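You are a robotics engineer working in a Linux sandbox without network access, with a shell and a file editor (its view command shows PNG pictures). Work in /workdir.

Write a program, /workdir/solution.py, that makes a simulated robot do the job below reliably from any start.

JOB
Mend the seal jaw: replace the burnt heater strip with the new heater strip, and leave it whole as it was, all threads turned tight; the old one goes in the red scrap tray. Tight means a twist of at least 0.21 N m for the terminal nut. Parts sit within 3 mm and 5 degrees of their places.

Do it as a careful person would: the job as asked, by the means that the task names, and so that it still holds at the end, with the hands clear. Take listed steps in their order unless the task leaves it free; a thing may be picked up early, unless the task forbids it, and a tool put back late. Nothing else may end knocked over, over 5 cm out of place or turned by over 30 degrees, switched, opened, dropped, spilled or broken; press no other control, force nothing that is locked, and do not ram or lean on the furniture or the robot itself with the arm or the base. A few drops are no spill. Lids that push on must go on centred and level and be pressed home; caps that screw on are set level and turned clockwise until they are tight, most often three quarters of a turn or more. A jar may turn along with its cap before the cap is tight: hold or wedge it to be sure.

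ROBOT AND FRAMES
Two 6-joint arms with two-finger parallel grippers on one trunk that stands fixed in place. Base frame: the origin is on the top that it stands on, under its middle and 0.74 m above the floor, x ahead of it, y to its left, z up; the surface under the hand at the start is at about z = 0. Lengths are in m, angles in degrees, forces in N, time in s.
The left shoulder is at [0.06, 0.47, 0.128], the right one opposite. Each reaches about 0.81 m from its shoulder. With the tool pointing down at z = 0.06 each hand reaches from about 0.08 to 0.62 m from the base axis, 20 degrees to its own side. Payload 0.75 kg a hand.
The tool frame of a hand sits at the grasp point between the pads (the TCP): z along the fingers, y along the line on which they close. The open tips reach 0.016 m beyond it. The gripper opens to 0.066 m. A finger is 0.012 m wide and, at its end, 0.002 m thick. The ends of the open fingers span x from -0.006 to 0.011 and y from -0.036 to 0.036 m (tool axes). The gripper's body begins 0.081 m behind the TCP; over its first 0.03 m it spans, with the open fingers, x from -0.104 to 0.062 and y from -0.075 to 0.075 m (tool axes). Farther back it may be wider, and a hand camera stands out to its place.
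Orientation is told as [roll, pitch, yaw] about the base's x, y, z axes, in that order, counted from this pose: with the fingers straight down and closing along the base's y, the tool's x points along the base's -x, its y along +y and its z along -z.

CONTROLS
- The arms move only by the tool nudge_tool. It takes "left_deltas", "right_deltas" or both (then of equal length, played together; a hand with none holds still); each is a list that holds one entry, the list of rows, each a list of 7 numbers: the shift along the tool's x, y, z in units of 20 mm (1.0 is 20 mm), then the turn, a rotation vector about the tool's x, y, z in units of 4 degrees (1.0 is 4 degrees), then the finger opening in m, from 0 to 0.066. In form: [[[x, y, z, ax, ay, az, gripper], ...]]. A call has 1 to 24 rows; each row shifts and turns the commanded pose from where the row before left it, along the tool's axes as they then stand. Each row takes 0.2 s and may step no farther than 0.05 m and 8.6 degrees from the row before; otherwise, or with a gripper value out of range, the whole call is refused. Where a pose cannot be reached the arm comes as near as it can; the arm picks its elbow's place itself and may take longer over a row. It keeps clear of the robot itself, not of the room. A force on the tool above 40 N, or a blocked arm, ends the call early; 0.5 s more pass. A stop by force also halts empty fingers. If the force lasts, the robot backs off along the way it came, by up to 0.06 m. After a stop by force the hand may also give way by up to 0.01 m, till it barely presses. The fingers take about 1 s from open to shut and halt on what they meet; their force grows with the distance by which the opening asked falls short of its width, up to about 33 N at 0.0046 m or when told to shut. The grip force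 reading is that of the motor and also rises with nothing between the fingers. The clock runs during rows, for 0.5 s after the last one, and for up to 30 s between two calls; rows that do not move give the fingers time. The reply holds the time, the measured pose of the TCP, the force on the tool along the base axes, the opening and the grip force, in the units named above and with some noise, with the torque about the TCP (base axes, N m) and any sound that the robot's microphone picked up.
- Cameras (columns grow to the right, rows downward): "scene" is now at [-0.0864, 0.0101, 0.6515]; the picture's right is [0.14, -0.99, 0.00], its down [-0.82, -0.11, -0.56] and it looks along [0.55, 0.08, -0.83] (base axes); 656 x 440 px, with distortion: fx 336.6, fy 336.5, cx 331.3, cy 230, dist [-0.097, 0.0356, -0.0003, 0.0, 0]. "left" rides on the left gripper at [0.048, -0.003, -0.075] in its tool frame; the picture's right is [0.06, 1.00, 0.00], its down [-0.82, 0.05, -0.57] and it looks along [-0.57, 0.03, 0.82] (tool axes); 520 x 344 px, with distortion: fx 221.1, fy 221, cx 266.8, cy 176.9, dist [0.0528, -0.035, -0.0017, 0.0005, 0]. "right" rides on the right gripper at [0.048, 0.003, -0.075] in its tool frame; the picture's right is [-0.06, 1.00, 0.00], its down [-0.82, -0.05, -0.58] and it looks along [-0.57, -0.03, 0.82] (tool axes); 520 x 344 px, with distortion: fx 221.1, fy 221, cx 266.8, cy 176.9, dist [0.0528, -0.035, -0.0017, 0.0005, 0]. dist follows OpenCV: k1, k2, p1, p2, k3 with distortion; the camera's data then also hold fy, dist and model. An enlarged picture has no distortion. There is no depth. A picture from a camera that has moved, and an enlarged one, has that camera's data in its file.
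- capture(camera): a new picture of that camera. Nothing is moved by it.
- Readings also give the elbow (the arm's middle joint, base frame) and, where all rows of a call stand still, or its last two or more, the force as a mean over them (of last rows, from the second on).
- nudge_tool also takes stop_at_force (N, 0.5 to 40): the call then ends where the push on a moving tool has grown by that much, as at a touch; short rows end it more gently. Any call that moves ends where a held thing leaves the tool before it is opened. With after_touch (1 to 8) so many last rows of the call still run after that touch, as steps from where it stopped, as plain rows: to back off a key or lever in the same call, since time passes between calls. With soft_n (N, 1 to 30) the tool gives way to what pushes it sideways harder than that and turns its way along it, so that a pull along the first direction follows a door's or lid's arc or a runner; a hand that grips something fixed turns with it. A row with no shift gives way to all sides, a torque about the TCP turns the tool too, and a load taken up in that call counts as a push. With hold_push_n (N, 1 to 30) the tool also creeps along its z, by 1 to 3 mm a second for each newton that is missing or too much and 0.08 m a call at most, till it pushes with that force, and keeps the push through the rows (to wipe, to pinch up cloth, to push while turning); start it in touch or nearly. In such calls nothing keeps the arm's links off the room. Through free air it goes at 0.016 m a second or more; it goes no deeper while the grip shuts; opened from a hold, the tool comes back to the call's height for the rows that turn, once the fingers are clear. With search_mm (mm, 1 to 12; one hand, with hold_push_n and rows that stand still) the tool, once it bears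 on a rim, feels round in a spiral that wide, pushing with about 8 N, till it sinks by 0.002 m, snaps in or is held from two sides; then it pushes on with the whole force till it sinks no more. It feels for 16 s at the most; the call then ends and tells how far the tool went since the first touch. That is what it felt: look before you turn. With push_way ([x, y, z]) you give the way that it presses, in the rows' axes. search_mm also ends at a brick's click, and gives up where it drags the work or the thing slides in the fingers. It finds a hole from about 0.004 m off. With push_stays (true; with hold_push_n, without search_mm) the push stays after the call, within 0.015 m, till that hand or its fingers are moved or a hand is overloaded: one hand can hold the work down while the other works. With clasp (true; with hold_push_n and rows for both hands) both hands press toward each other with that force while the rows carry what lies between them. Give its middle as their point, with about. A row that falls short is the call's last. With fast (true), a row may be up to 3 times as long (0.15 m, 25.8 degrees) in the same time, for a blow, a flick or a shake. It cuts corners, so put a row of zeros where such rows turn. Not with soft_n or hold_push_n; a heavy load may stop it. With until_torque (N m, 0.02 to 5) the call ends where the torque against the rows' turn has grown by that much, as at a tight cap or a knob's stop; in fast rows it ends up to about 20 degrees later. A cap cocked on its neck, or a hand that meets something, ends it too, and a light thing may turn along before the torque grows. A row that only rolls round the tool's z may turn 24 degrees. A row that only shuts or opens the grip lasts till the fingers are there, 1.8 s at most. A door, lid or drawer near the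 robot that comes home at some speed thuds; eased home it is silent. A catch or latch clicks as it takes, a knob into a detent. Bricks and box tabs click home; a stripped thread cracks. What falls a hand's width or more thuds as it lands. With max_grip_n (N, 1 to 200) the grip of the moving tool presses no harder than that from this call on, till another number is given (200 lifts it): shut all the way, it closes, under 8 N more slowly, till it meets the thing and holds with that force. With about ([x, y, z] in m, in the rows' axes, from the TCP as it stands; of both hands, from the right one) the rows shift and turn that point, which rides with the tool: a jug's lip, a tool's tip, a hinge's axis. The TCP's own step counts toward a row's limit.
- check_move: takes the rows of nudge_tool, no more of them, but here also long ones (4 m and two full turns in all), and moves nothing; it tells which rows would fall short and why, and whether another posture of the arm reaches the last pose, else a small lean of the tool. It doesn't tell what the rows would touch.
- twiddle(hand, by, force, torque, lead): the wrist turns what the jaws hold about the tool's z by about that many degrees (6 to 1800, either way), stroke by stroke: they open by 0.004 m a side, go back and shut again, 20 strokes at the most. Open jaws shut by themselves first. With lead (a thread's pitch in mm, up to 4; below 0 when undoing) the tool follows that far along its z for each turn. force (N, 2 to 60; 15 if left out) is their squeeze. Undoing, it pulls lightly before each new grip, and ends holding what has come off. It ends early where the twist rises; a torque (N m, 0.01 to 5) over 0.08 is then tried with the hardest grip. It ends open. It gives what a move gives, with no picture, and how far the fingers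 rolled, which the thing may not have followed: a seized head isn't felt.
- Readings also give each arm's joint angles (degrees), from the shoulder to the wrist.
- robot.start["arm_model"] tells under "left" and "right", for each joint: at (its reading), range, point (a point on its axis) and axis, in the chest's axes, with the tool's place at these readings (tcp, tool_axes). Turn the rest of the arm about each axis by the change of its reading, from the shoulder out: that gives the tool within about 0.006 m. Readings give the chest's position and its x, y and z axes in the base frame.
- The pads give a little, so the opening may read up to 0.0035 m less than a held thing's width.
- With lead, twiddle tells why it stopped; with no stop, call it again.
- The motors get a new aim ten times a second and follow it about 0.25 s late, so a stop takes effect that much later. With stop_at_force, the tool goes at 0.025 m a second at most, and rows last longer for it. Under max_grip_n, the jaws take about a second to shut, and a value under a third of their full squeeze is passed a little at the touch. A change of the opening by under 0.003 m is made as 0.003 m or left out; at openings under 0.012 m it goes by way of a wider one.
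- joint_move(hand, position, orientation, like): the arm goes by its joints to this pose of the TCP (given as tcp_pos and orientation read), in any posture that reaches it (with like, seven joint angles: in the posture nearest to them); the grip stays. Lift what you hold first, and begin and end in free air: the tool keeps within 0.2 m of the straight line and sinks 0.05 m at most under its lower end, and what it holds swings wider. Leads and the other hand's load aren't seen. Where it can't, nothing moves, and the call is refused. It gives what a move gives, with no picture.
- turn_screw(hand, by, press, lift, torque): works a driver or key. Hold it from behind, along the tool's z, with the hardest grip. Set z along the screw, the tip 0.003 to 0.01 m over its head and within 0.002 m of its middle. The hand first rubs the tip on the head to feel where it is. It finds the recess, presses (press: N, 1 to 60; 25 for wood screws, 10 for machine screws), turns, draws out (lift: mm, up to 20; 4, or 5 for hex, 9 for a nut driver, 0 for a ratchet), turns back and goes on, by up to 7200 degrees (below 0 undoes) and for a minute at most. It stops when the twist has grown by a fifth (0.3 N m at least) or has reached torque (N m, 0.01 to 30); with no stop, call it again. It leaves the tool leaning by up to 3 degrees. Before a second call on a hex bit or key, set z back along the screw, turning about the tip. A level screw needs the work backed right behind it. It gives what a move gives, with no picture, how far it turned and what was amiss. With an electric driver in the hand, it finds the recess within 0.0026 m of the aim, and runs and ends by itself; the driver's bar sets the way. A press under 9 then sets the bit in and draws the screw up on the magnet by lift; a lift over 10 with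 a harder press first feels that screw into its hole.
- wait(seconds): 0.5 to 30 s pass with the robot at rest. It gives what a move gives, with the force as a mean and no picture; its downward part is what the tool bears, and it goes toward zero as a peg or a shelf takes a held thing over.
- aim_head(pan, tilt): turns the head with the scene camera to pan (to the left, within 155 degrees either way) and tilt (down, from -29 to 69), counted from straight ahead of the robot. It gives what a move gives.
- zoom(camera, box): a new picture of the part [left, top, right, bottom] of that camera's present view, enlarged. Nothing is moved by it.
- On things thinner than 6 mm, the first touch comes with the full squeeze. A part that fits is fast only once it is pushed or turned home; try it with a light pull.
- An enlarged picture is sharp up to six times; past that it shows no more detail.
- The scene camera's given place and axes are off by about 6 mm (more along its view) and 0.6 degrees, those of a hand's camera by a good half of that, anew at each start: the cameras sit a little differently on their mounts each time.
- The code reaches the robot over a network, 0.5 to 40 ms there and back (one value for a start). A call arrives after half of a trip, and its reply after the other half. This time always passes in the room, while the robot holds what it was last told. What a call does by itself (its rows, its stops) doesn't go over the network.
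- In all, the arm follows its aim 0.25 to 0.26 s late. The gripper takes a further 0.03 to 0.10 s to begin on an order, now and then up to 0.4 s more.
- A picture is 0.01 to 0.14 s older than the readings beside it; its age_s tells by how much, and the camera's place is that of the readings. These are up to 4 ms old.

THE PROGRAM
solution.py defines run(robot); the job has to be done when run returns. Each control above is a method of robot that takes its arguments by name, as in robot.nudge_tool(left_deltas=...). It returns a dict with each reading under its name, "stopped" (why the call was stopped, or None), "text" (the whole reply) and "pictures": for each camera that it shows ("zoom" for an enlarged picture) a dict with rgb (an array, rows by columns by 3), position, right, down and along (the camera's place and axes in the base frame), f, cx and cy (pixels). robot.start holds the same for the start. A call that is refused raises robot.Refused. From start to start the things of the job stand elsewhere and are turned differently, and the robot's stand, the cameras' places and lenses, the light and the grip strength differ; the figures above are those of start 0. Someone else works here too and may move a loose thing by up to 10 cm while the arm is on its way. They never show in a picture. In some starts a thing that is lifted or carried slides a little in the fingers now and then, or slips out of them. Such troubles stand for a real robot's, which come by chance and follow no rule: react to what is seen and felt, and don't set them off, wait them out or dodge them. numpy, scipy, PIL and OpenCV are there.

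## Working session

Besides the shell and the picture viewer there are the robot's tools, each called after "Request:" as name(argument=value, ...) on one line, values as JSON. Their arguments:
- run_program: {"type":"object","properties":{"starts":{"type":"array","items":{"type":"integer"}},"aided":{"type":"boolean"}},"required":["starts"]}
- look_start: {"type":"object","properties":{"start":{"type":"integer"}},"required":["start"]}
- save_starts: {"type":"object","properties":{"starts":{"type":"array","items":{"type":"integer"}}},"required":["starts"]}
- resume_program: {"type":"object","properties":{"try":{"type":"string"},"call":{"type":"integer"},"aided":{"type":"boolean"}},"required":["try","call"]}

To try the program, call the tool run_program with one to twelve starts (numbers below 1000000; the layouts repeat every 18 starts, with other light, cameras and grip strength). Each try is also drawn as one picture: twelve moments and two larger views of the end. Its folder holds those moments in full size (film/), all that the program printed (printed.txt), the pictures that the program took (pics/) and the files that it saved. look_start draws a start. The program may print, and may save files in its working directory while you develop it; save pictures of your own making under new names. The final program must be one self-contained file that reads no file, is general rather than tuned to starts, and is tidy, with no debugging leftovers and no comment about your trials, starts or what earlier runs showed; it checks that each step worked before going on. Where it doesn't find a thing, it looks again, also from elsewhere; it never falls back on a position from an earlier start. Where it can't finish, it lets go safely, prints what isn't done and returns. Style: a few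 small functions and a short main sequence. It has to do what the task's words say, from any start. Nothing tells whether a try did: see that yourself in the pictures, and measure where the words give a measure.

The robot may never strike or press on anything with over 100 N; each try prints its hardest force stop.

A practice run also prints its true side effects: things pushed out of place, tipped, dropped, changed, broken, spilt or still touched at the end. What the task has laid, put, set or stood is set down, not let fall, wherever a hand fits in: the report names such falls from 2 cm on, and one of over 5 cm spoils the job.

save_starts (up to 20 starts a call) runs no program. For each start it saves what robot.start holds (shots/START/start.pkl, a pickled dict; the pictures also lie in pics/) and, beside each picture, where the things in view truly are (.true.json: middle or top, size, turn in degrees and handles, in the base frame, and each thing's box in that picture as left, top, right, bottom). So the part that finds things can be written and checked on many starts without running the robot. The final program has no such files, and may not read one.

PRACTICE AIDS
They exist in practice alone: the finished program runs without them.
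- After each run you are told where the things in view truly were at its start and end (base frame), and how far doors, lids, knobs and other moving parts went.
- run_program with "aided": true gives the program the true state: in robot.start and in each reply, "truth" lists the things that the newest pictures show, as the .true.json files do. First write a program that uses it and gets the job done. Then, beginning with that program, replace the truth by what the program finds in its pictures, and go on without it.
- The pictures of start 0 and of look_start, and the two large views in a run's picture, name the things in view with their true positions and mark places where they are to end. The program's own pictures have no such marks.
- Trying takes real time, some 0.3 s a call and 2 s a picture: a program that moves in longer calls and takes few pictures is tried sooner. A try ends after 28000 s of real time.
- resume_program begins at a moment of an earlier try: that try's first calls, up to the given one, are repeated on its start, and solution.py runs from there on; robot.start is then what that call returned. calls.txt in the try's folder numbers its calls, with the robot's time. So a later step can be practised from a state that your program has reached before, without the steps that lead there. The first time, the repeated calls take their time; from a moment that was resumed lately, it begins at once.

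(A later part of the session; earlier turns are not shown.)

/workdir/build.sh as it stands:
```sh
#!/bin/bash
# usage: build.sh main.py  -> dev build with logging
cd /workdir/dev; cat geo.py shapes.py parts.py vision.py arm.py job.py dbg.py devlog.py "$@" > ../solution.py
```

```bash
cd /workdir; cat dev/geo.py dev/shapes.py dev/parts.py dev/vision.py
```

```text
import cv2
import numpy as np
from scipy.spatial import ConvexHull
from scipy.spatial.transform import Rotation

inv, norm = np.linalg.inv, np.linalg.norm

# ---------------------------------------------------------------- poses (4 x 4, in mm)


def pose(at=(0, 0, 0), turn=(0, 0, 0)):
    """The pose with this origin and this rotation vector (degrees)."""
    T = np.eye(4)
    T[:3, :3] = Rotation.from_rotvec(np.array(turn, float), degrees=True).as_matrix()
    T[:3, 3] = at
    return T


def turn_of(T):
    return Rotation.from_matrix(T[:3, :3]).as_rotvec(degrees=True)


def yaw_of(T):
    return np.degrees(np.arctan2(-T[0, 1], T[1, 1]))


def carry(T, points):
    return np.asarray(points) @ T[:3, :3].T + T[:3, 3]


def unit(v):
    return v / (np.linalg.norm(v, axis=-1, keepdims=True) + 1e-12)


def gap(A, B):
    """Shift and turn, in base axes, that take pose A to pose B."""
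    return np.r_[B[:3, 3] - A[:3, 3], turn_of(B @ inv(A))]


def shifted(T, by):
    """Pose T shifted in base axes and, with six numbers, turned about its own origin."""
    return pose(T[:3, 3] + by[:3], by[3:] if len(by) > 3 else (0, 0, 0)) @ pose(-T[:3, 3]) @ T


def raised(T, by):
    return pose((0, 0, by)) @ T


def flat(T):
    return pose(T[:3, 3], (0, 0, yaw_of(T)))


def spread(*sigmas):
    return np.diag(np.array(sigmas, float) ** 2)


# ---------------------------------------------------------------- shapes of the things

PAINTS = dict(table=(140, 150, 138), plate=(62, 66, 76), body=(135, 135, 135), rubber=(145, 62, 50),
              frame=(52, 51, 53), shade=(16, 16, 16), cloth=(185, 140, 85),
              brass=(160, 122, 28), hole=(50, 36, 10), ceramic=(205, 200, 185), steel=(165, 165, 170),
              mica=(235, 222, 190), soot=(58, 54, 50), tarnish=(66, 50, 26),
              tray=(170, 45, 45), finger=(30, 30, 30), unknown=(1, 1, 1))
PAINT = {name: k for k, name in enumerate(PAINTS)}


class Solid:
    """A convex piece of one colour: its bounding planes and points along its edges."""

    def __init__(self, corners, paint):
        corners = np.array(corners, float)
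        self.paint = PAINT[paint]
        planes = ConvexHull(corners).equations
        self.planes = planes[np.unique(planes.round(4) + 0.0, axis=0, return_index=True)[1]]
        on = (abs(corners @ self.planes[:, :3].T + self.planes[:, 3]) < 1e-3).astype(int)
        points, ways = [], []
        for a, b in zip(*np.nonzero(np.triu(on @ on.T >= 2, 1))):
            n = int(np.ceil(norm(corners[b] - corners[a]) / 2))
            points += [corners[a] + (corners[b] - corners[a]) * (k + 0.5) / n for k in range(n)]
            ways += [(corners[b] - corners[a]) / n] * n
        self.points, self.ways = np.array(points), np.array(ways)


def box(x, y, z, paint):
    """A box; x and y are half sizes or (from, to)."""
    x, y = [(-v, v) if np.isscalar(v) else v for v in (x, y)]
    return Solid([(a, b, c) for a in x for b in y for c in z], paint)


def disc(radius, z, paint, y=0, top=None):
    """An upright cylinder, or a cone that narrows to the radius top."""
    turns = np.arange(24) * np.pi / 12
    return Solid([(r * np.cos(a), y + r * np.sin(a), h) for a in turns
                  for r, h in zip((radius, top or radius), z)], paint)


def edge_points(shape):
    return np.vstack([solid.points for solid in shape])


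def fingers(opening, paint="unknown"):
    tip = [(x, y, 16) for x in (-1, 9) for y in (0, 1.4)] + [(x, y, -30) for x in (-17.7, 18.5) for y in (4.7, 21)]
    root = [(x, y, z) for x, z in ((-20, -22), (22, -22), (-30, -60), (26, -60)) for y in (4, 60)]
    if paint == "unknown":
        tip = [(x + np.sign(x - 4), y + (1 if y in (1.4, 21) else -0.7), z + 1) for x, y, z in tip]
    return [Solid([(x, side * (opening / 2 + y), z) for x, y, z in corners], colour)
            for side in (-1, 1) for corners, colour in ((tip, paint), (root, "unknown"))]


def strip(middle, ends, underside):
    return [box(7, 86, (underside, 3.7), middle)] + [solid for y in (-100, 100) for solid in (
        box(11, (y - 14, y + 14), (0, 10), ends), disc(3.6, (9, 10.02), "hole", y))]


BASE = [box(35, 135, (0, 5.7), "plate"), box(11.9, 157, (0, 6), "plate"),
        box(23, 125, (5.7, 31.6), "body"), box(22, 124, (31.6, 36), "rubber")]
BASE += [solid for y in (-1, 1) for solid in (disc(4.7, (6, 9), "steel", 147 * y), disc(3, (36, 72.6), "steel", 100 * y))]
STRIP, BURNT = strip("mica", "brass", 3), strip("soot", "tarnish", 0)
COVER = [box(17.93, 83.7, (0, 9.8), "cloth"), box(9.9, 83.6, (9.8, 20.7), "cloth")]
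FRAME = [box(x, 85, (0, 8), "frame") for x in ((-22, -11), (11, 22))]
FRAME += [solid for y in (-1, 1) for solid in (box(22, (85 * y, 122 * y), (0, 8), "frame"), disc(3.8, (7, 8.02), "shade", 100 * y))]
BUSH = [disc(9, (0, 12), "ceramic"), disc(3.6, (11, 12.02), "hole")]
NUT = [disc(8.7, (0, 5), "brass"), disc(15, (5, 15), "brass"), disc(3.3, (14, 15.02), "hole")]
TRAY = [box(53, 138, (0, 4), "tray")] + [box(x, 138, (0, 30), "tray") for x in ((-53, -50), (50, 53))]
TRAY += [box(53, y, (0, 30), "tray") for y in ((-138, -135), (135, 138))]
# ---------------------------------------------------------------- fitting shapes to pictures

def tones(rgb):
    """Brightness and two hues, on a logarithmic scale so that steps do not depend on the light."""
    mix = np.array([[0.35, 0.55, 0.1], [1.3, -1.3, 0], [0.5, 0.5, -1]], np.float32)
    return np.log(np.asarray(rgb, np.float32) + 14) @ mix.T


GAMMA, BLOOM, PLAY, SEEN, CLEAR = 2.2, 0.1, 0.45, 0.58, 0.74
TONES = tones(list(PAINTS.values()))


class View:
    """A picture with its lens."""

    def __init__(self, picture):
        self.rgb = np.asarray(picture["rgb"], np.float32)
        self.f = np.array([picture["f"], picture.get("fy", picture["f"])])
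        self.centre = np.array([picture["cx"], picture["cy"]])
        self.dist = np.array(picture.get("dist", np.zeros(5)), float)
        self.told = pose(np.array(picture["position"]) * 1000)
        axes = np.array([picture["right"], picture["down"], picture["along"]]).T
        self.told[:3, :3] = Rotation.from_matrix(axes).as_matrix()
        self.tones = tones(self.rgb)

    def pixels(self, points):
        """Where points given in the camera's axes appear."""
        x, y = (points[..., :2] / np.maximum(points[..., 2:], 1)).T
        k1, k2, p1, p2, k3 = self.dist
        r = np.minimum(x * x + y * y, 2.0)
        scale = 1 + r * (k1 + r * (k2 + r * k3))
        bent = [x * scale + 2 * p1 * x * y + p2 * (r + 2 * x * x),
                y * scale + 2 * p2 * x * y + p1 * (r + 2 * y * y)]
        return np.array(bent).T * self.f + self.centre

    def rays(self, pixels):
        lens = np.array([[self.f[0], 0, self.centre[0]], [0, self.f[1], self.centre[1]], [0, 0, 1]])
        flat = cv2.undistortPoints(np.array(pixels, float).reshape(-1, 1, 2), lens, self.dist)[:, 0]
        return np.c_[flat, np.ones(len(flat))]

    def shows(self, points, margin=4):
        at = self.pixels(points)
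        inside = (at > margin).all(-1) & (at < np.array(self.rgb.shape[1::-1]) - 1 - margin).all(-1)
        return inside & (points[..., 2] > 20) & (norm(points[..., :2], axis=-1) < 1.1 * points[..., 2])


def sample(image, at):
    at = np.ascontiguousarray(at, np.float32)
    return cv2.remap(image, at, None, cv2.INTER_LINEAR, borderMode=cv2.BORDER_REPLICATE)


def cast(rays, things):
    """Depth and paint of what each ray from the camera meets first; things are (shape, pose)."""
    depth, paint = np.full(len(rays), 1e4), np.full(len(rays), PAINT["table"])
    for shape, T in things:
        back = inv(T)
        local = (rays @ back[:3, :3].T).astype(np.float32)
        for solid in shape:
            normals = solid.planes[:, :3].astype(np.float32)
            rate = normals @ local.T + np.float32(1e-9)
            t = -(normals @ back[:3, 3] + solid.planes[:, 3]).astype(np.float32)[:, None] / rate
            enter, leave = np.where(rate < 0, t, -1e9).max(0), np.where(rate > 0, t, 1e9).min(0)
            hit = (enter < leave) & (enter > 0) & (enter < depth)
            depth[hit], paint[hit] = enter[hit], solid.paint
    return depth, paint


def outline(view, sought, others):
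    """The visible colour edges of the sought things: points, directions across them, steps of tone, weights.

    A fourth number of each step tells how far any other step will do, as with shiny or shaded things.
    """
    points = np.vstack([carry(T, edge_points(shape)) for shape, T in sought])
    ways = np.vstack([s.ways @ T[:3, :3].T for shape, T in sought for s in shape])
    keep = view.shows(points)
    points, ways = points[keep], ways[keep]
    along = view.pixels(points + ways / 2) - view.pixels(points - ways / 2)
    aside = unit(np.cross(points, ways)) * points[:, 2:] / view.f[0]
    across = unit(along[:, ::-1] * [1, -1])
    across *= np.sign(((view.pixels(points + aside) - view.pixels(points)) * across).sum(1))[:, None]
    rays = np.vstack([points + aside * k for k in (0.15, -0.15, 2, -2)])
    depth, paint = (v.reshape(4, -1) for v in cast(unit(rays), sought + others))
    keep = (paint[0] != paint[1]) & (paint[0] == paint[2]) & (paint[1] == paint[3])
    keep &= (abs(depth[:2].min(0) - norm(points, axis=1)) < 1.5) & (paint != PAINT["unknown"]).all(0)
    step = TONES[paint[0]] - TONES[paint[1]]
    shiny, pale = ((paint[:2] == PAINT[name]).any(0) & (paint[:2] != PAINT["hole"]).all(0) for name in ("brass", "ceramic"))
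    step[shiny, 0] *= 0.4
    keep &= norm(step, axis=1) > 0.3
    weight = np.minimum(norm(along, axis=1), 6) / 4
    return points[keep], across[keep], np.c_[step, 0.6 * (shiny | pale)][keep], weight[keep]


def slopes(view, points, pivot):
    """How the points move in the picture with a shift (mm) and a turn (degrees) of the pivot."""
    local, here = carry(inv(pivot), points), view.pixels(points)
    moves = [pivot @ pose(d[:3], d[3:]) for d in np.eye(6) * 0.01]
    return here, np.stack([view.pixels(carry(M, local)) - here for M in moves], -1) / 0.01


def agreement(seen, step):
    """0 to 1: how well the steps of tone in a picture agree with the expected ones."""
    rise = np.maximum((seen * unit(step[..., :3])).sum(-1), step[..., 3] * (norm(seen, axis=-1) - 0.05))
    return np.tanh(np.maximum(rise, 0) / (0.45 * np.minimum(norm(step[..., :3], axis=-1), 1)))


def search(view, sought, others, pivot, doubt):
    """Coarse search for the motion of the pivot that lays the outline on the picture."""
    rng = np.random.default_rng(0)
    points, across, step, weight = outline(view, sought, others)
    if len(points) < 12:
        return np.zeros(6)
    pick = rng.choice(len(points), 200, p=weight / weight.sum())
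    here, slope = slopes(view, points[pick], pivot)
    root = np.linalg.cholesky(doubt)
    slope, tries = slope @ root, rng.normal(size=(3000, 6))
    reach = np.sqrt((slope ** 2).sum((1, 2)).mean())
    for k in range(7):
        blur = max(reach * 0.25 * 0.62 ** k, 1.2)
        at = here + (tries @ slope.reshape(-1, 6).T).reshape(len(tries), -1, 2)
        image, aside = cv2.GaussianBlur(view.tones, (0, 0), blur * 0.6), across[pick] * blur * 1.2
        score = agreement(sample(image, at + aside) - sample(image, at - aside), step[pick]).mean(1)
        score -= 0.004 * (tries ** 2).sum(1)
        best = tries[np.argsort(-score)[:60]]
        noise = rng.multivariate_normal(np.zeros(6), np.cov(best.T) * 0.5, 1200)
        tries = np.vstack([best, best[rng.integers(0, 60, 1200) * rng.integers(0, 2, 1200)] + noise])
    return root @ best[0]


def edge_offsets(view, here, across, step, reach):
    """How far across each outline point the picture's own edge lies, and how clear it is."""
    t = np.arange(-reach - 1, reach + 1.01, 0.5)
    along = across[:, ::-1] * [1, -1]
    at = here[:, None] + across[:, None] * t[:, None]
    rgb = sum(sample(view.rgb, at + along[:, None] * k) for k in (-1.5, -0.5, 0.5, 1.5)) / 4
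    t = t[2:-2]
    clear = agreement(tones(rgb[:, 4:]) - tones(rgb[:, :-4]), step[:, None])
    light = (rgb / 255) ** GAMMA
    slope = norm(light[:, 4:] - light[:, :-4], axis=-1)
    peak = np.zeros_like(clear, bool)
    peak[:, 1:-1] = (slope[:, 1:-1] >= slope[:, 2:]) & (slope[:, 1:-1] > slope[:, :-2])
    score = peak * clear * slope ** 0.3 * np.exp(-0.5 * (t / reach) ** 2)
    k, n = np.clip(score.argmax(1), 1, len(t) - 2), np.arange(len(here))
    a, b, c = slope[n, k - 1], slope[n, k], slope[n, k + 1]
    between = 0.25 * np.clip((a - c) / np.minimum(a - 2 * b + c, -1e-9), -1, 1)
    return t[k] + between - BLOOM * np.tanh(3 * step[:, 0]), (peak * clear)[n, k]


def fit(views, sought, others, pivot, doubt, coarse=True):
    """Moves the sought things as one until their outline lies on the pictures of one camera pose.

    All poses are in the camera's axes; doubt is the covariance of the pivot's shift and turn.
    Returns that shift and turn, the share of the outline that was found, and the doubt that is left.
    """
    x = search(views[0], sought, others, pivot, doubt) if coarse else np.zeros(6)
    for reach in (6, 4, 3, 2.5):
        moved, rows = pivot @ pose(x[:3], x[3:]), [np.zeros((0, 9))]
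        now = [(shape, moved @ inv(pivot) @ T) for shape, T in sought]
        for view in views:
            points, across, step, weight = outline(view, now, others)
            if len(points):
                here, slope = slopes(view, points, moved)
                grain = max(1, PLAY * view.f[0] / np.median(points[:, 2]))
                off, clear = edge_offsets(view, here, across, step, reach * grain)
                rows.append(np.c_[np.einsum("ni,nij->nj", across, slope) / grain, off / grain, clear, weight])
        rows = np.vstack(rows)
        if len(rows) < 12:
            return np.zeros(6), 0.0, doubt
        A, (off, clear, weight), dx = rows[:, :6], rows[:, 6:].T, np.zeros(6)
        for _ in range(6):
            w = 0.5 * weight * clear / (1 + ((off - A @ dx) / (reach / 3.5)) ** 2) ** 2
            left = inv(A.T * w @ A + inv(doubt))
            dx = left @ (A.T @ (w * off) - inv(doubt) @ x)
        step = pose(x[:3], x[3:]) @ pose(dx[:3], dx[3:])
        x = np.r_[step[:3, 3], turn_of(step)]
    found, telling = (abs(off - A @ dx) < 1.5) & (clear > 0.3), A[:, :2] ** 2 + 0.005 * (A[:, :2] ** 2).mean()
    each_way = min(np.average(found, weights=weight * w) for w in telling.T)
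    return x, min(np.average(found, weights=weight), 1.5 * each_way), left


def ground(half_x, half_y, z, step):
    """A level grid of points round the origin."""
    x, y = np.meshgrid(*[np.arange(-(h // step), h // step + 1) * step for h in (half_x, half_y)], indexing="ij")
    return np.dstack([x, y, x * 0 + z])


def top_view(view, points, others):
    """The picture's tones at a grid of points; not a number out of view and where the other things appear."""
    flat, image = points.reshape(-1, 3), view.tones.copy()
    for shape, T in others:
        cv2.fillConvexPoly(image, cv2.convexHull(view.pixels(carry(T, edge_points(shape))).astype(np.int32)), (np.nan,) * 3)
    image = sample(image, view.pixels(flat).reshape(*points.shape[:2], 2))
    image[~view.shows(flat).reshape(points.shape[:2])] = np.nan
    return image


def ridges(image):
    """Steps of tone down the rows and along the columns, with strong ones counting no more than clear ones."""
    steps = np.nan_to_num(np.gradient(cv2.GaussianBlur(image, (0, 0), 1.5), axis=(0, 1)))
    return steps / np.sqrt(0.05 ** 2 + (steps ** 2).sum((0, 3), keepdims=True))


def scan(view, sought, others, middle, reach, yaws):
    """Level poses round the middle pose at which the picture looks most like the sought things, best first."""
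    size = abs(np.vstack([carry(T, edge_points(shape)) for shape, T in sought])).max(0) * (1, 1, 0.7) + (10, 10, 0)
    wide = reach + norm(size[:2])
    top, found = top_view(view, carry(middle, ground(wide, wide, size[2], 2)), others), []
    for yaw in yaws:
        turned, patch = middle @ pose(turn=(0, 0, yaw)), ground(*size, 2)
        paints = cast(unit(carry(turned, patch).reshape(-1, 3)), [(shape, turned @ T) for shape, T in sought])[1]
        model = ridges(TONES[paints].reshape(patch.shape))
        spin = cv2.getRotationMatrix2D((len(top) // 2,) * 2, -yaw, 1)
        image = ridges(cv2.warpAffine(top, spin, top.shape[:2], borderValue=(np.nan,) * 3))
        score = sum(cv2.matchTemplate(a, b, cv2.TM_CCORR) for a, b in zip(image, model)) / (model ** 2).sum()
        for _ in range(4):
            k = np.array(np.unravel_index(score.argmax(), score.shape))
            found.append((score.max(), turned @ pose((*(2 * k + 1 - score.shape), 0))))
            cv2.circle(score, (int(k[1]), int(k[0])), 12, 0, -1)
    found = [T for _, T in sorted(found, key=lambda pair: -pair[0])]
    return [T for k, T in enumerate(found) if all(norm(T[:3, 3] - U[:3, 3]) > 20 for U in found[:k])]
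```

```bash
cd /workdir; cat dev/arm.py dev/main.py dev/dbg.py dev/devlog.py dev/e23.py
```

```text
# ---------------------------------------------------------------- an arm with its camera

DOWN = pose(turn=(0, 180, 0))
JOINTS, WRIST = [0, 1, 3, 4, 5, 6], (0, 0, -200)
DOUBT = spread(0.8, 0.7, 0.7, 2, 2, 3, 0.5, 0.5, 9, 9, 3, 1.2, 1.2, 0.6)


def rolled(T, by):
    """Hand poses from T on that turn the last joint, counterclockwise as seen from above, and pause."""
    n = int(abs(by) / 23.9) + 1
    return [T @ pose(turn=(0, 0, -by * min(k / n, 1))) for k in range(n + 2)]


class Trouble(Exception):
    """A step did not work."""


class Arm:
    """Moves in spite of joint friction, and learns from sightings how far its readings are off."""

    def __init__(self, robot, side):
        self.robot, self.side, self.sign = robot, side, 1 if side == "left" else -1
        model, chest = robot.start["arm_model"][side], np.array(robot.start["chest position"])
        self.rest, self.range = np.array(model["at"])[JOINTS], np.array(model["range"])[JOINTS]
        self.axes = unit(np.array(model["axis"])[JOINTS])
        self.points = (np.array(model["point"])[JOINTS] + chest) * 1000
        self.zero = pose((np.array(model["tcp"]) + chest) * 1000)
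        self.zero[:3, :3] = Rotation.from_matrix(np.array(model["tool_axes"]).T).as_matrix()
        self.lag = np.array([[-0.12, -2.0, -0.8, 0.0, -0.1, -0.18], [0.12, -0.4, 0.0, 0.28, 0.25, 0.18]])
        self.error, self.doubt, self.offset, self.lessons = np.zeros(14), DOUBT, np.zeros(3), {}
        self.note(robot.start)
        self.sent, self.grip = self.read, 66.0
        self.load, self.held = None, None
        self.lens = View(robot.start["pictures"][side])
        self.mount = self.told_mount = inv(self.read) @ self.lens.told

    def chain(self, q):
        """The tool's pose at these joint angles, its Jacobian, and the weight on shoulder and elbow."""
        T, axes, points = np.eye(4), [], []
        for axis, point, angle in zip(self.axes, self.points, q - self.rest):
            axes.append(T[:3, :3] @ axis)
            points.append(carry(T, point))
            T = T @ pose(point, axis * angle) @ pose(-point)
        T = T @ self.zero
        J = np.c_[np.cross(axes, T[:3, 3] - points) * np.pi / 180, axes].T
        return T, J, J[2, 1:3] / 8

    def true(self, q):
        """The tool's true pose at these readings, and how it depends on the errors.

        The errors are six joint offsets, two sags, a shift of the arm's foot and one of its tool.
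        """
        load = self.chain(q)[2]
        T, J, _ = self.chain(q + self.error[:6] + np.r_[0, self.error[6:8] * load, 0, 0, 0])
        T = pose(self.error[8:11]) @ T @ pose(self.error[11:])
        return T, np.c_[J, J[:, 1:3] * load, np.eye(6, 3), np.eye(6, 3) @ T[:3, :3]]

    def solve(self, goal, q, model):
        """The joint angles near q at which the model gives this pose; None if there are none."""
        for _ in range(25):
            T, J = model(q)[:2]
            step = np.linalg.lstsq(J[:, :6], gap(T, goal), rcond=1e-6)[0]
            q = q + step * min(1, 15 / (abs(step).max() + 1e-9))
            if abs(step).max() < 0.005:
                return q
        return None

    def room(self, wrist):
        """The margin with which the wrist can be at these points: not stretched, folded or swung toward the mast."""
        out = wrist - self.offset - self.points[1]
        swing = out @ (0.975, 0.22 * self.sign, 0)
        return np.min([594 - norm(out, axis=-1), norm(out[..., :2], axis=-1) - 178, swing - 6], axis=0)

    @property
    def tool(self):
        return self.true(self.q)[0]

    def note(self, reply):
        self.reply, self.opening = reply, reply[self.side + "_opening"] * 1000
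        turn = Rotation.from_euler("xyz", reply[self.side + "_orientation"], degrees=True)
        self.read = pose(np.array(reply[self.side + "_tcp_pos"]) * 1000, turn.as_rotvec(degrees=True)) @ DOWN
        q = np.array(reply[self.side + "_joint angles"])[JOINTS]
        exact = self.solve(self.read, q, self.chain)
        self.q = q if exact is None else exact

    def send(self, aims, **options):
        """Commands poses and finger openings, one a row; tells whether all rows ran."""
        for k in range(0, len(aims), 24):
            rows = []
            for aim in aims[k:k + 24]:
                aim, self.grip = (self.sent, aim) if np.isscalar(aim) else (aim, self.grip)
                step, self.sent = inv(self.sent) @ aim, aim
                rows.append(np.r_[step[:3, 3] / 20, turn_of(step) / 4, self.grip / 1000].round(7).tolist())
            self.note(self.robot.nudge_tool(**{self.side + "_deltas": [rows]}, **options))
            stopped = self.reply["stopped"] or "out of reach" in self.reply["text"]
            if stopped:
                DEBUG_STOP(self)
                self.regain()
            if self.load and self.grip == 0 and self.opening < 0.7 * self.load.width:
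                part, self.load = self.load, None
                part.place, part.seated = None, False
                raise Trouble(f"the {part.name} is not in the fingers")
            if stopped:
                return False
        return True

    def aim(self, q, way=0.0):
        """The pose to command so that the joints, moving that way (-1 to 1 each), come to rest at q."""
        lag = self.lag * [1, 0.3 + 0.7 * abs(self.chain(q)[2][0]), 1, 1, 1, 1]
        return self.chain(q + lag.mean(0) + way * (lag[1] - lag[0]) / 2)[0]

    def regain(self):
        """After a move that the robot ended by itself, makes the commanded pose a known one again."""
        self.sent = self.aim(self.q)
        angles = Rotation.from_matrix((self.sent @ DOWN)[:3, :3]).as_euler("xyz", degrees=True)
        try:
            self.note(self.robot.joint_move(hand=self.side, position=(self.sent[:3, 3] / 1000).tolist(),
                                            orientation=angles.tolist(), like=self.reply[self.side + "_joint angles"]))
        except self.robot.Refused:
            note("regain refused")
            self.sent = self.read

    def line(self, start, goal, step, ease):
        """Poses along a straight line, turning the way that keeps the last joint in its range."""
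        shift = goal[:3, 3] - start[:3, 3]
        yaw = np.diff([(yaw_of(T) + 60 * self.sign + 180) % 360 for T in (start, goal)])[0]
        lean = gap(pose(turn=(0, 0, yaw)) @ start, goal)[3:]
        n = int(max(norm(shift) / step, (abs(yaw) + norm(lean)) / 6.5)) + 1
        parts = list(np.arange(1, n) / n) + [1 - 0.3 / n] * ease + [1]
        self.drift(norm(shift) / 100 + abs(yaw) / 90)
        return [shifted(shifted(start, np.r_[shift, 0, 0, yaw] * k), np.r_[0, 0, 0, lean] * k) for k in parts]

    def move(self, *goals, step=30, free=True, push=0):
        """Goes straight through true poses, each joint told to lead by its friction; returns what is missing."""
        q, aims = self.q, []
        bend = np.r_[0, -0.105 * push * self.chain(q)[2], 0, 0, 0]
        for start, goal in zip((self.tool,) + goals, goals):
            first = q
            for via in self.line(start, goal, step, goal is goals[-1]):
                before, q = q, self.solve(via, q, self.true)
                if q is None:
                    raise Trouble("a place is out of reach")
                way = np.tanh((q - before) / (norm(q - before) + 1e-9) * norm(q - first) / 0.06)
                aims.append(self.aim(q + bend, way))
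        if not self.send(aims + aims[-1:] + [self.aim(q + bend)]):
            raise Trouble(f"the {self.side} arm was stopped on its way")
        if free:
            short = 0.25 * np.clip(q - self.q, -0.6, 0.6) * (abs(way) > 0.8)
            self.lag = self.lag + short * np.where([way < 0, way > 0], 1, 0.4)
        return gap(self.tool, goals[-1])

    def drift(self, amount):
        """The errors are less well known after the posture has changed."""
        self.doubt = self.doubt + spread(*[0.2] * 6, *[0] * 5, 0.3, 0.3, 0.1) * amount

    def settle(self, goal, within=0.7):
        for _ in range(4):
            miss = gap(self.tool, goal)
            if norm(miss[:2]) < within and abs(miss[2]) < 1.5 * within and norm(miss[3:]) < within:
                break
            self.move(goal)

    def picture(self, box=None):
        reply = self.robot.zoom(camera=self.side, box=box) if box else self.robot.capture(camera=self.side)
        view = View(next(iter(reply["pictures"].values())))
        q = self.solve(view.told @ inv(self.told_mount), self.q, self.chain)
        self.q = self.q if q is None else q
        return view

    def pictures(self, *points):
        """The hand camera's whole view, and enlarged ones round those of the points that it shows."""
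        views, size = [self.picture()], np.array(self.lens.rgb.shape[1::-1])
        for point in carry(inv(self.tool @ self.mount), points):
            if self.lens.shows(point, 12):
                half = np.clip(45 * self.lens.f[0] / norm(point), 45, 110) * np.array([1.2, 0.8])
                middle = np.clip(self.lens.pixels(point), half, size - half)
                views.append(self.picture(np.r_[middle - half, middle + half].astype(int).tolist()))
        return views

    def calibrate(self):
        """Finds where the camera sits on the hand from where it sees the fingertips."""
        views = [self.picture(), self.picture([150, 90, 380, 242])]
        hand = inv(self.mount)
        x, share, _ = fit(views, [(fingers(self.opening, "finger"), hand)], [], hand, spread(3, 3, 3, 0.3, 0.3, 0.3))
        note("calibrate", self.side, x, share)
        if share > 0.7:
            self.mount = inv(hand @ pose(x[:3], x[3:]))
        return share > 0.7

    def match(self, views, sought, others, pivot, doubt):
        """Fits things, given in the base frame, to pictures of the hand's camera."""
        to_camera = inv(self.tool @ self.mount)
        others = others + [(fingers(self.opening), self.tool)]
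        seen = [[(shape, to_camera @ T) for shape, T in group] for group in (sought, others)]
        x, share, left = fit(views, *seen, to_camera @ pivot, doubt)
        DEBUG(self, "fit", views, seen, to_camera @ pivot, x, share, left)
        return x, share, left

    def sight(self, views, sought, others, near, loose=np.zeros((6, 6)), least=SEEN):
        """Corrects the arm's errors by a look at things whose own place has the doubt loose.

        Returns the motion that corrects their place, or None if they are not seen there.
        """
        tool, H = self.true(self.q)
        H = np.block([[np.eye(3), np.cross(near - tool[:3, 3], np.eye(3)).T * -np.pi / 180],
                      [np.zeros((3, 3)), np.eye(3)]]) @ -H
        doubt = H @ self.doubt @ H.T + loose + spread(0.2, 0.2, 0.3, 0.3, 0.3, 0.1)
        x, share, left = self.match(views, sought, others, pose(near), doubt)
        if share < least:
            return None
        gain, own = self.doubt @ H.T @ inv(doubt), loose @ inv(doubt) @ x
        self.error = self.error + gain @ x
        self.doubt = self.doubt - gain @ (doubt - left) @ gain.T
        self.offset = carry(self.tool, WRIST) - carry(self.read, WRIST)
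        return pose(near + own[:3], own[3:]) @ pose(-near)



def run(robot):
    robot = SPY.setup(robot)
    bench = Bench(robot)
    to_do = steps(bench)
    while to_do and persist(bench, *to_do[0][1:]):
        to_do.pop(0)
    persist(bench, clear_hands)
    print("Not done: " + "; ".join(step[0] for step in to_do) if to_do else "The seal jaw is mended.")
    DEBUG_END()
def overlay(view, sought, others, scale=2, extra=None):
    im=cv2.resize(view.rgb.astype(np.uint8),None,fx=scale,fy=scale,interpolation=cv2.INTER_CUBIC)
    points, across, step, weight = outline(view, sought, others)
    if len(points):
        here=view.pixels(points); g=max(1,PLAY*view.f[0]/np.median(points[:,2])); off,clear=edge_offsets(view,here,across,step,2.5*g)
        for p,o,c in zip(here,off,clear):
            col=(0,255,0) if abs(o)<1.5*g and c>0.3 else (255,0,255)
            q=(p+0.5)*scale-0.5
            cv2.circle(im,(int(round(q[0]*8)),int(round(q[1]*8))),8,col,-1,cv2.LINE_AA,3)
    if extra: cv2.putText(im,extra,(4,18),0,0.6,(255,255,0),2)
    return im
def sheet(ims,out,cols=3):
    h=max(i.shape[0] for i in ims); w=max(i.shape[1] for i in ims)
    W=np.zeros((h*((len(ims)+cols-1)//cols),w*cols,3),np.uint8)
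    for k,i in enumerate(ims): W[h*(k//cols):h*(k//cols)+i.shape[0],w*(k%cols):w*(k%cols)+i.shape[1]]=i
    cv2.imwrite(out,W[:,:,::-1])
np.set_printoptions(precision=2,suppress=True,linewidth=200)
def loadpic(path):
    import json
    d=json.load(open(path.replace('.png','.json'))); d['rgb']=cv2.imread(path)[:,:,::-1].copy(); return d
import pickle, time, os
LOG=[]; COST={}; PRINT=False
def DEBUG(arm,tag,views,seen,pivot,x,share,left):
    M=pivot@pose(x[:3],x[3:])@inv(pivot)
    names='+'.join(NAMES.get(id(s),'?') for s,T in seen[0])[:24]
    k=SPY.calls
    note(f'  [{k}] t={SPY.time} {names} share {share:.2f} x',x,'sd',np.sqrt(np.diag(left)))
    LOG.append(dict(tag=tag,call=k,side=arm and arm.side,views=[dict(v.__dict__,rgb=v.rgb.astype(np.uint8),tones=None) for v in views],
        seen=[[(NAMES.get(id(s),'?'),T) for s,T in g] for g in seen],M=M,pivot=pivot,x=x,share=share,left=left,
        q=arm and arm.q,mount=arm and arm.mount,tool=arm and arm.tool,opening=arm and arm.opening))
    sheet([overlay(v,[(s,M@T) for s,T in seen[0]],seen[1],1,f'{k} {names} {share:.2f}') for v in views],f'fit{k:04d}_{len(LOG)%10}.jpg',len(views))
def note(*a):
    with open('notes.txt','a') as f: print(*a,file=f)
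def DEBUG_STOP(arm):
    note('!!',SPY.calls,said(arm.reply))
    if arm.load and 'left the tool' in arm.reply['text']:
        was=arm.tool@arm.held; arm.picture(); SPY.wait(seconds=1); arm.picture(); SPY.capture(camera='scene')
        note('SLIP',arm.load.name,'from',arm.load.place[:3,3],'at',was[:3,3],'now',truth(arm.load.name.split()[-1]))
MOVES=[]
def DEBUG_MOVE(arm,q0,before,q,cmd,free): MOVES.append(dict(call=SPY.calls,side=arm.side,q0=q0,before=before,goal=q,cmd=cmd,got=arm.q,free=free,load=arm.load and arm.load.name))
def dump(**kw):
    pickle.dump(dict(log=LOG,moves=MOVES,**kw),open('log.pkl','wb'))
    print('cost',{k:(v[0],round(v[1]),round(v[2])) for k,v in COST.items()},'real',round(time.time()-SPY.t0))
def truth(*names):
    return [(t['name'],t['centre'],t['yaw'],t['tilt']) for t in SPY.truth or [] if any(n in t['name'] for n in names) and 'centre' in t]
def said(r): return [l for l in r['text'].split('\n') if not l.startswith(('left_','right_','chest','head'))]
NAMES={id(v):k for k,v in globals().items() if k.isupper() and isinstance(v,list) and v and isinstance(v[0],Solid)}
class Spy:
    def setup(self,robot):
        self.robot=robot; self.start=robot.start; self.Refused=robot.Refused; self.calls=0; self.time=robot.start.get('time',0); self.truth=robot.start.get('truth'); self.t0=time.time()
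        return self
    def __getattr__(self,name):
        f=getattr(self.__dict__['robot'],name)
        def g(**kw):
            t=time.time(); r=f(**kw); self.calls+=1
            c=COST.setdefault(name,[0,0,0]); c[0]+=1; c[1]+=time.time()-t; c[2]+=r.get('time',self.time)-self.time
            self.time=r.get('time',self.time); self.truth=r.get('truth') or self.truth
            return r
        return g
SPY=Spy()
def checkpoint(bench,label):
    """Saves the program's state so that a later run can go on from this call."""
    st=dict(calls=SPY.calls,label=label,arms=[{k:v for k,v in a.__dict__.items() if k not in('robot','lens','reply','load')} for a in bench.arms], loads=[a.load and a.load.name for a in bench.arms],
            lens=[a.lens.__dict__ for a in bench.arms],
            things={n:{k:v for k,v in t.__dict__.items() if k in('place','seated','undone','fast','taken')} for n,t in ((t.name,t) for t in bench.things)},clutter=bench.clutter,head=bench.head)
    pickle.dump(st,open(f'state{SPY.calls}.pkl','wb')); note('==',SPY.calls,f't={SPY.time}',label,truth(label.split()[-1])); print('==',SPY.calls,f't={SPY.time}',label) if PRINT else 0
def restore(path):
    st=pickle.load(open(path,'rb')); SPY.calls=st['calls']; arms=[]
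    for d,l in zip(st['arms'],st['lens']):
        a=Arm.__new__(Arm); a.__dict__.update(d); a.robot=SPY; a.reply=SPY.start; a.lens=View.__new__(View); a.lens.__dict__.update(l); arms.append(a)
    bench=Bench.__new__(Bench); A=globals()['Arm']; it=iter(arms); globals()['Arm']=lambda r,s: next(it); bench.__init__(SPY); globals()['Arm']=A
    bench.T=T={t.name:t for t in bench.things}; bench.clutter=st['clutter']; bench.head=st.get('head',pose())
    for n,d in st['things'].items(): T[n].__dict__.update(d)
    for a,n in zip(arms,st.get('loads',[None,None])): a.load=n and T[n]
    return bench
def DEBUG_END(): dump()
def run(robot):
    robot=SPY.setup(robot); bench=restore('/workdir/runs/025_start16/state195.pkl'); T=bench.T; part=bench.burnt
    try:
        arm,grip=choose_grip(bench,part,part.place,raised(bench.tray.place,4))
        def tr():
            return [(t['centre'],t['yaw'],t['tilt']) for t in SPY.truth if 'burnt' in t['name']]
        def look():
            h=arm.held; ok=see_held(bench,arm); seen=arm.held; arm.held=h; return (inv(h)@seen)[1:3,3],turn_of(inv(h)@seen)[0].round(1)
        for trial,(amp,rise,step) in enumerate(((2,4,30),(2,4,3),(3,4,4),(1.2,4,30),(-1.5,0,12),(2,2,30))*2):
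            approach(bench,arm,part,grip)
            arm.send([arm.aim(arm.q)]*2)
            arm.load=part; arm.held=pose((inv(arm.tool) @ part.place @ grip)[:3, 3] * (1, 0, 1)) @ inv(grip); part.seated=False
            t0=arm.tool; arm.send([0],max_grip_n=200); t1=arm.tool
            goals=[shifted(t1,np.r_[0,amp*(-1)**k,z]) for k,z in enumerate(range(rise,30,rise))]+[raised(t1,30)] if rise else [shifted(t1,np.r_[0,amp,z]) for z in(4,30)]
            try: miss=arm.move(*goals,step=step,free=False)
            except Trouble as e: print(e,said(arm.reply)); return
            l=look()
            print(amp,rise,step,'went',gap(t1,arm.tool),tr(),l)
            miss=arm.move(t1,step=12,free=False,push=3)
            release(arm,bench.seat(part)); part.seated=True
    finally:
        dump()
```

```bash
cd /workdir; ./build.sh main.py; python3 -c "import ast;ast.parse(open('solution.py').read())"; python3 -m pyflakes solution.py 2>/dev/null | head
```

```text
(no output)
```

Request:
run_program(starts=[0,3,4,12,15,16], aided=true)

```text
start 0: the program ran to its end; ended at 910 s after 638 calls; force stops 0; side effects: none; picture: runs/028_start0/film.png
truly, at the start (base frame, m): new heater strip middle [0.148, -0.249, 0.005], turned -117.0 degrees; seal cover middle [0.15, 0.05, 0.047], turned -90.0 degrees; clamp frame middle [0.15, 0.05, 0.05], turned -90.0 degrees; terminal nut middle [0.15, 0.15, 0.073], turned -90.0 degrees; terminal nut middle [0.15, -0.05, 0.073], turned -90.0 degrees; red scrap tray top [0.26, 0.33, 0.004], turned -90.0 degrees; leaflet middle [0.446, -0.069, 0.133], turned -83.0 degrees; red scrap tray middle [0.26, 0.33, 0.015], turned -90.0 degrees
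truly, at the end (base frame, m): new heater strip middle [0.15, 0.05, 0.041], turned -90.0 degrees; seal cover middle [0.151, 0.05, 0.047], turned -90.0 degrees; clamp frame middle [0.15, 0.051, 0.05], turned -90.0 degrees; ceramic bush middle [0.15, 0.151, 0.06], turned -90.0 degrees; terminal nut middle [0.15, 0.15, 0.073], turned 26.0 degrees; terminal nut middle [0.15, -0.05, 0.073], turned -3.0 degrees; burnt heater strip middle [0.262, 0.333, 0.009], turned -90.0 degrees; red scrap tray top [0.259, 0.33, 0.004], turned -90.0 degrees; red scrap tray middle [0.259, 0.33, 0.015], turned -90.0 degrees; leaflet middle [0.469, -0.06, 0.133], turned -89.0 degrees
Mishap: the right nut does not take its thread.
right nut: 0.44 N m
left nut: 0.37 N m
The seal jaw is mended.
cost {'joint_move': (4, 6, 4), 'nudge_tool': (393, 1177, 897), 'capture': (93, 101, 0), 'zoom': (145, 104, 0), 'aim_head': (3, 5, 9)} real 1471

start 3: the program ran to its end; ended at 844 s after 637 calls; force stops 0; side effects: none; picture: runs/028_start3/film.png
truly, at the start (base frame, m): new heater strip middle [0.213, -0.291, 0.005], turned 44.0 degrees; seal cover middle [0.2, -0.1, 0.047], turned -90.0 degrees; clamp frame middle [0.2, -0.1, 0.05], turned -90.0 degrees; terminal nut middle [0.2, 0.0, 0.073], turned -90.0 degrees; terminal nut middle [0.2, -0.2, 0.073], turned -90.0 degrees; red scrap tray top [0.31, 0.18, 0.004], turned -90.0 degrees; leaflet middle [0.522, -0.058, 0.133], turned -87.0 degrees; red scrap tray middle [0.31, 0.18, 0.015], turned -90.0 degrees
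truly, at the end (base frame, m): new heater strip middle [0.199, -0.101, 0.041], turned 90.0 degrees; seal cover middle [0.199, -0.1, 0.047], turned -90.0 degrees; clamp frame middle [0.199, -0.101, 0.05], turned -90.0 degrees; ceramic bush middle [0.2, -0.001, 0.06], turned -90.0 degrees; ceramic bush middle [0.2, -0.199, 0.06], turned -90.0 degrees; terminal nut middle [0.2, 0.0, 0.073], turned 29.0 degrees; terminal nut middle [0.2, -0.2, 0.073], turned 7.0 degrees; burnt heater strip middle [0.306, 0.179, 0.009], turned -92.0 degrees; red scrap tray top [0.305, 0.18, 0.004], turned -90.0 degrees; red scrap tray middle [0.305, 0.18, 0.015], turned -90.0 degrees; leaflet middle [0.522, -0.058, 0.133], turned -87.0 degrees
Mishap: the left nut is not in the fingers.
right nut: 0.40 N m
left nut: 0.48 N m
The seal jaw is mended.
cost {'joint_move': (5, 6, 4), 'nudge_tool': (364, 1037, 822), 'capture': (100, 108, 0), 'zoom': (162, 131, 0), 'aim_head': (5, 8, 17), 'wait': (1, 1, 2)} real 1380

start 4: the program ran to its end; ended at 882 s after 629 calls; force stops 0; side effects: none; picture: runs/028_start4/film.png
truly, at the start (base frame, m): new heater strip middle [0.311, -0.311, 0.005], turned -165.0 degrees; seal cover middle [0.25, -0.05, 0.047], turned -90.0 degrees; clamp frame middle [0.25, -0.05, 0.05], turned -90.0 degrees; terminal nut middle [0.25, 0.05, 0.073], turned -90.0 degrees; terminal nut middle [0.25, -0.15, 0.073], turned -90.0 degrees; red scrap tray top [0.36, 0.23, 0.004], turned -90.0 degrees; red scrap tray middle [0.36, 0.23, 0.015], turned -90.0 degrees; leaflet middle [0.58, -0.176, 0.133], turned -93.0 degrees
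truly, at the end (base frame, m): new heater strip middle [0.251, -0.049, 0.041], turned -90.0 degrees; seal cover middle [0.251, -0.049, 0.047], turned -90.0 degrees; clamp frame middle [0.251, -0.049, 0.05], turned -90.0 degrees; ceramic bush middle [0.25, 0.049, 0.06], turned -90.0 degrees; ceramic bush middle [0.25, -0.149, 0.06], turned -89.0 degrees; terminal nut middle [0.25, 0.05, 0.073], turned -28.0 degrees; terminal nut middle [0.25, -0.15, 0.073], turned -8.0 degrees; burnt heater strip middle [0.355, 0.225, 0.009], turned -90.0 degrees; red scrap tray top [0.354, 0.23, 0.004], turned -90.0 degrees; red scrap tray middle [0.354, 0.23, 0.015], turned -90.0 degrees; leaflet middle [0.58, -0.176, 0.133], turned -93.0 degrees
right nut: 0.39 N m
left nut: 0.38 N m
The seal jaw is mended.
cost {'joint_move': (6, 9, 5), 'nudge_tool': (370, 1142, 869), 'capture': (96, 105, 0), 'zoom': (155, 118, 0), 'aim_head': (2, 3, 8)} real 1465

start 12: the program ran to its end; ended at 1021 s after 795 calls; force stops 0; side effects: none; picture: runs/028_start12/film.png
truly, at the start (base frame, m): new heater strip middle [0.347, -0.301, 0.005], turned -135.0 degrees; seal cover middle [0.2, 0.05, 0.047], turned -90.0 degrees; clamp frame middle [0.2, 0.05, 0.05], turned -90.0 degrees; terminal nut middle [0.2, 0.15, 0.073], turned -90.0 degrees; terminal nut middle [0.2, -0.05, 0.073], turned -90.0 degrees; red scrap tray top [0.31, 0.33, 0.004], turned -90.0 degrees; leaflet middle [0.556, 0.068, 0.133], turned -91.0 degrees; red scrap tray middle [0.31, 0.33, 0.015], turned -90.0 degrees
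truly, at the end (base frame, m): new heater strip middle [0.201, 0.051, 0.041], turned -90.0 degrees; seal cover middle [0.201, 0.05, 0.047], turned -90.0 degrees; clamp frame middle [0.2, 0.05, 0.05], turned -90.0 degrees; ceramic bush middle [0.201, 0.15, 0.06], turned -90.0 degrees; terminal nut middle [0.2, 0.15, 0.073], turned 36.0 degrees; terminal nut middle [0.2, -0.05, 0.073], turned -4.0 degrees; burnt heater strip middle [0.312, 0.335, 0.009], turned -90.0 degrees; red scrap tray top [0.31, 0.33, 0.004], turned -90.0 degrees; red scrap tray middle [0.31, 0.33, 0.015], turned -90.0 degrees; leaflet middle [0.556, 0.068, 0.133], turned -91.0 degrees
Mishap: the right bush is not where it was.
right nut: 0.39 N m
left nut: 0.41 N m
The seal jaw is mended.
cost {'joint_move': (7, 9, 6), 'nudge_tool': (434, 1294, 1007), 'capture': (128, 138, 0), 'zoom': (223, 157, 0), 'aim_head': (3, 4, 9)} real 1710

start 15: the program ran to its end; ended at 1037 s after 845 calls; force stops 0; side effects: none; picture: runs/028_start15/film.png
truly, at the start (base frame, m): new heater strip middle [0.315, -0.289, 0.005], turned 125.0 degrees; seal cover middle [0.3, -0.05, 0.047], turned -90.0 degrees; clamp frame middle [0.3, -0.05, 0.05], turned -90.0 degrees; ceramic bush middle [0.3, 0.05, 0.06], turned -90.0 degrees; ceramic bush middle [0.3, -0.15, 0.06], turned -90.0 degrees; terminal nut middle [0.3, 0.05, 0.073], turned -90.0 degrees; terminal nut middle [0.3, -0.15, 0.073], turned -90.0 degrees; red scrap tray top [0.41, 0.23, 0.004], turned -90.0 degrees; red scrap tray middle [0.41, 0.23, 0.015], turned -90.0 degrees; leaflet middle [0.618, 0.029, 0.133], turned -88.0 degrees
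truly, at the end (base frame, m): seal cover middle [0.3, -0.05, 0.047], turned -90.0 degrees; clamp frame middle [0.301, -0.05, 0.05], turned -90.0 degrees; ceramic bush middle [0.3, 0.05, 0.06], turned -90.0 degrees; ceramic bush middle [0.301, -0.15, 0.06], turned -90.0 degrees; terminal nut middle [0.3, 0.05, 0.073], turned 36.0 degrees; terminal nut middle [0.3, -0.15, 0.073], turned 10.0 degrees; burnt heater strip middle [0.41, 0.237, 0.009], turned -90.0 degrees; red scrap tray top [0.41, 0.23, 0.004], turned -90.0 degrees; red scrap tray middle [0.41, 0.23, 0.015], turned -90.0 degrees
Mishap: the burnt strip is not in the fingers.
right nut: 0.42 N m
left nut: 0.37 N m
The seal jaw is mended.
cost {'joint_move': (6, 7, 5), 'nudge_tool': (455, 1203, 1007), 'capture': (132, 128, 0), 'zoom': (247, 179, 0), 'aim_head': (5, 6, 25)} real 1650

start 16: the program ran to its end; ended at 815 s after 572 calls; force stops 0; side effects: none; picture: runs/028_start16/film.png
truly, at the start (base frame, m): new heater strip middle [0.301, -0.313, 0.005], turned -173.0 degrees; seal cover middle [0.25, -0.1, 0.047], turned -90.0 degrees; clamp frame middle [0.25, -0.1, 0.05], turned -90.0 degrees; terminal nut middle [0.25, 0.0, 0.073], turned -90.0 degrees; terminal nut middle [0.25, -0.2, 0.073], turned -90.0 degrees; red scrap tray top [0.36, 0.18, 0.004], turned -90.0 degrees; leaflet middle [0.582, -0.151, 0.133], turned -87.0 degrees; red scrap tray middle [0.36, 0.18, 0.015], turned -90.0 degrees
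truly, at the end (base frame, m): seal cover middle [0.25, -0.1, 0.047], turned -90.0 degrees; clamp frame middle [0.249, -0.101, 0.05], turned -90.0 degrees; ceramic bush middle [0.25, 0.0, 0.06], turned -90.0 degrees; ceramic bush middle [0.25, -0.201, 0.06], turned -91.0 degrees; terminal nut middle [0.25, 0.0, 0.073], turned 8.0 degrees; terminal nut middle [0.25, -0.2, 0.073], turned 10.0 degrees; burnt heater strip middle [0.36, 0.183, 0.009], turned -90.0 degrees; red scrap tray top [0.36, 0.18, 0.004], turned -90.0 degrees; red scrap tray middle [0.36, 0.18, 0.015], turned -90.0 degrees; leaflet middle [0.582, -0.151, 0.133], turned -87.0 degrees
Mishap: the new strip is not where it was.
right nut: 0.40 N m
left nut: 0.40 N m
The seal jaw is mended.
cost {'joint_move': (4, 6, 3), 'nudge_tool': (331, 1069, 802), 'capture': (88, 94, 0), 'zoom': (146, 114, 0), 'aim_head': (3, 4, 9)} real 1374
```

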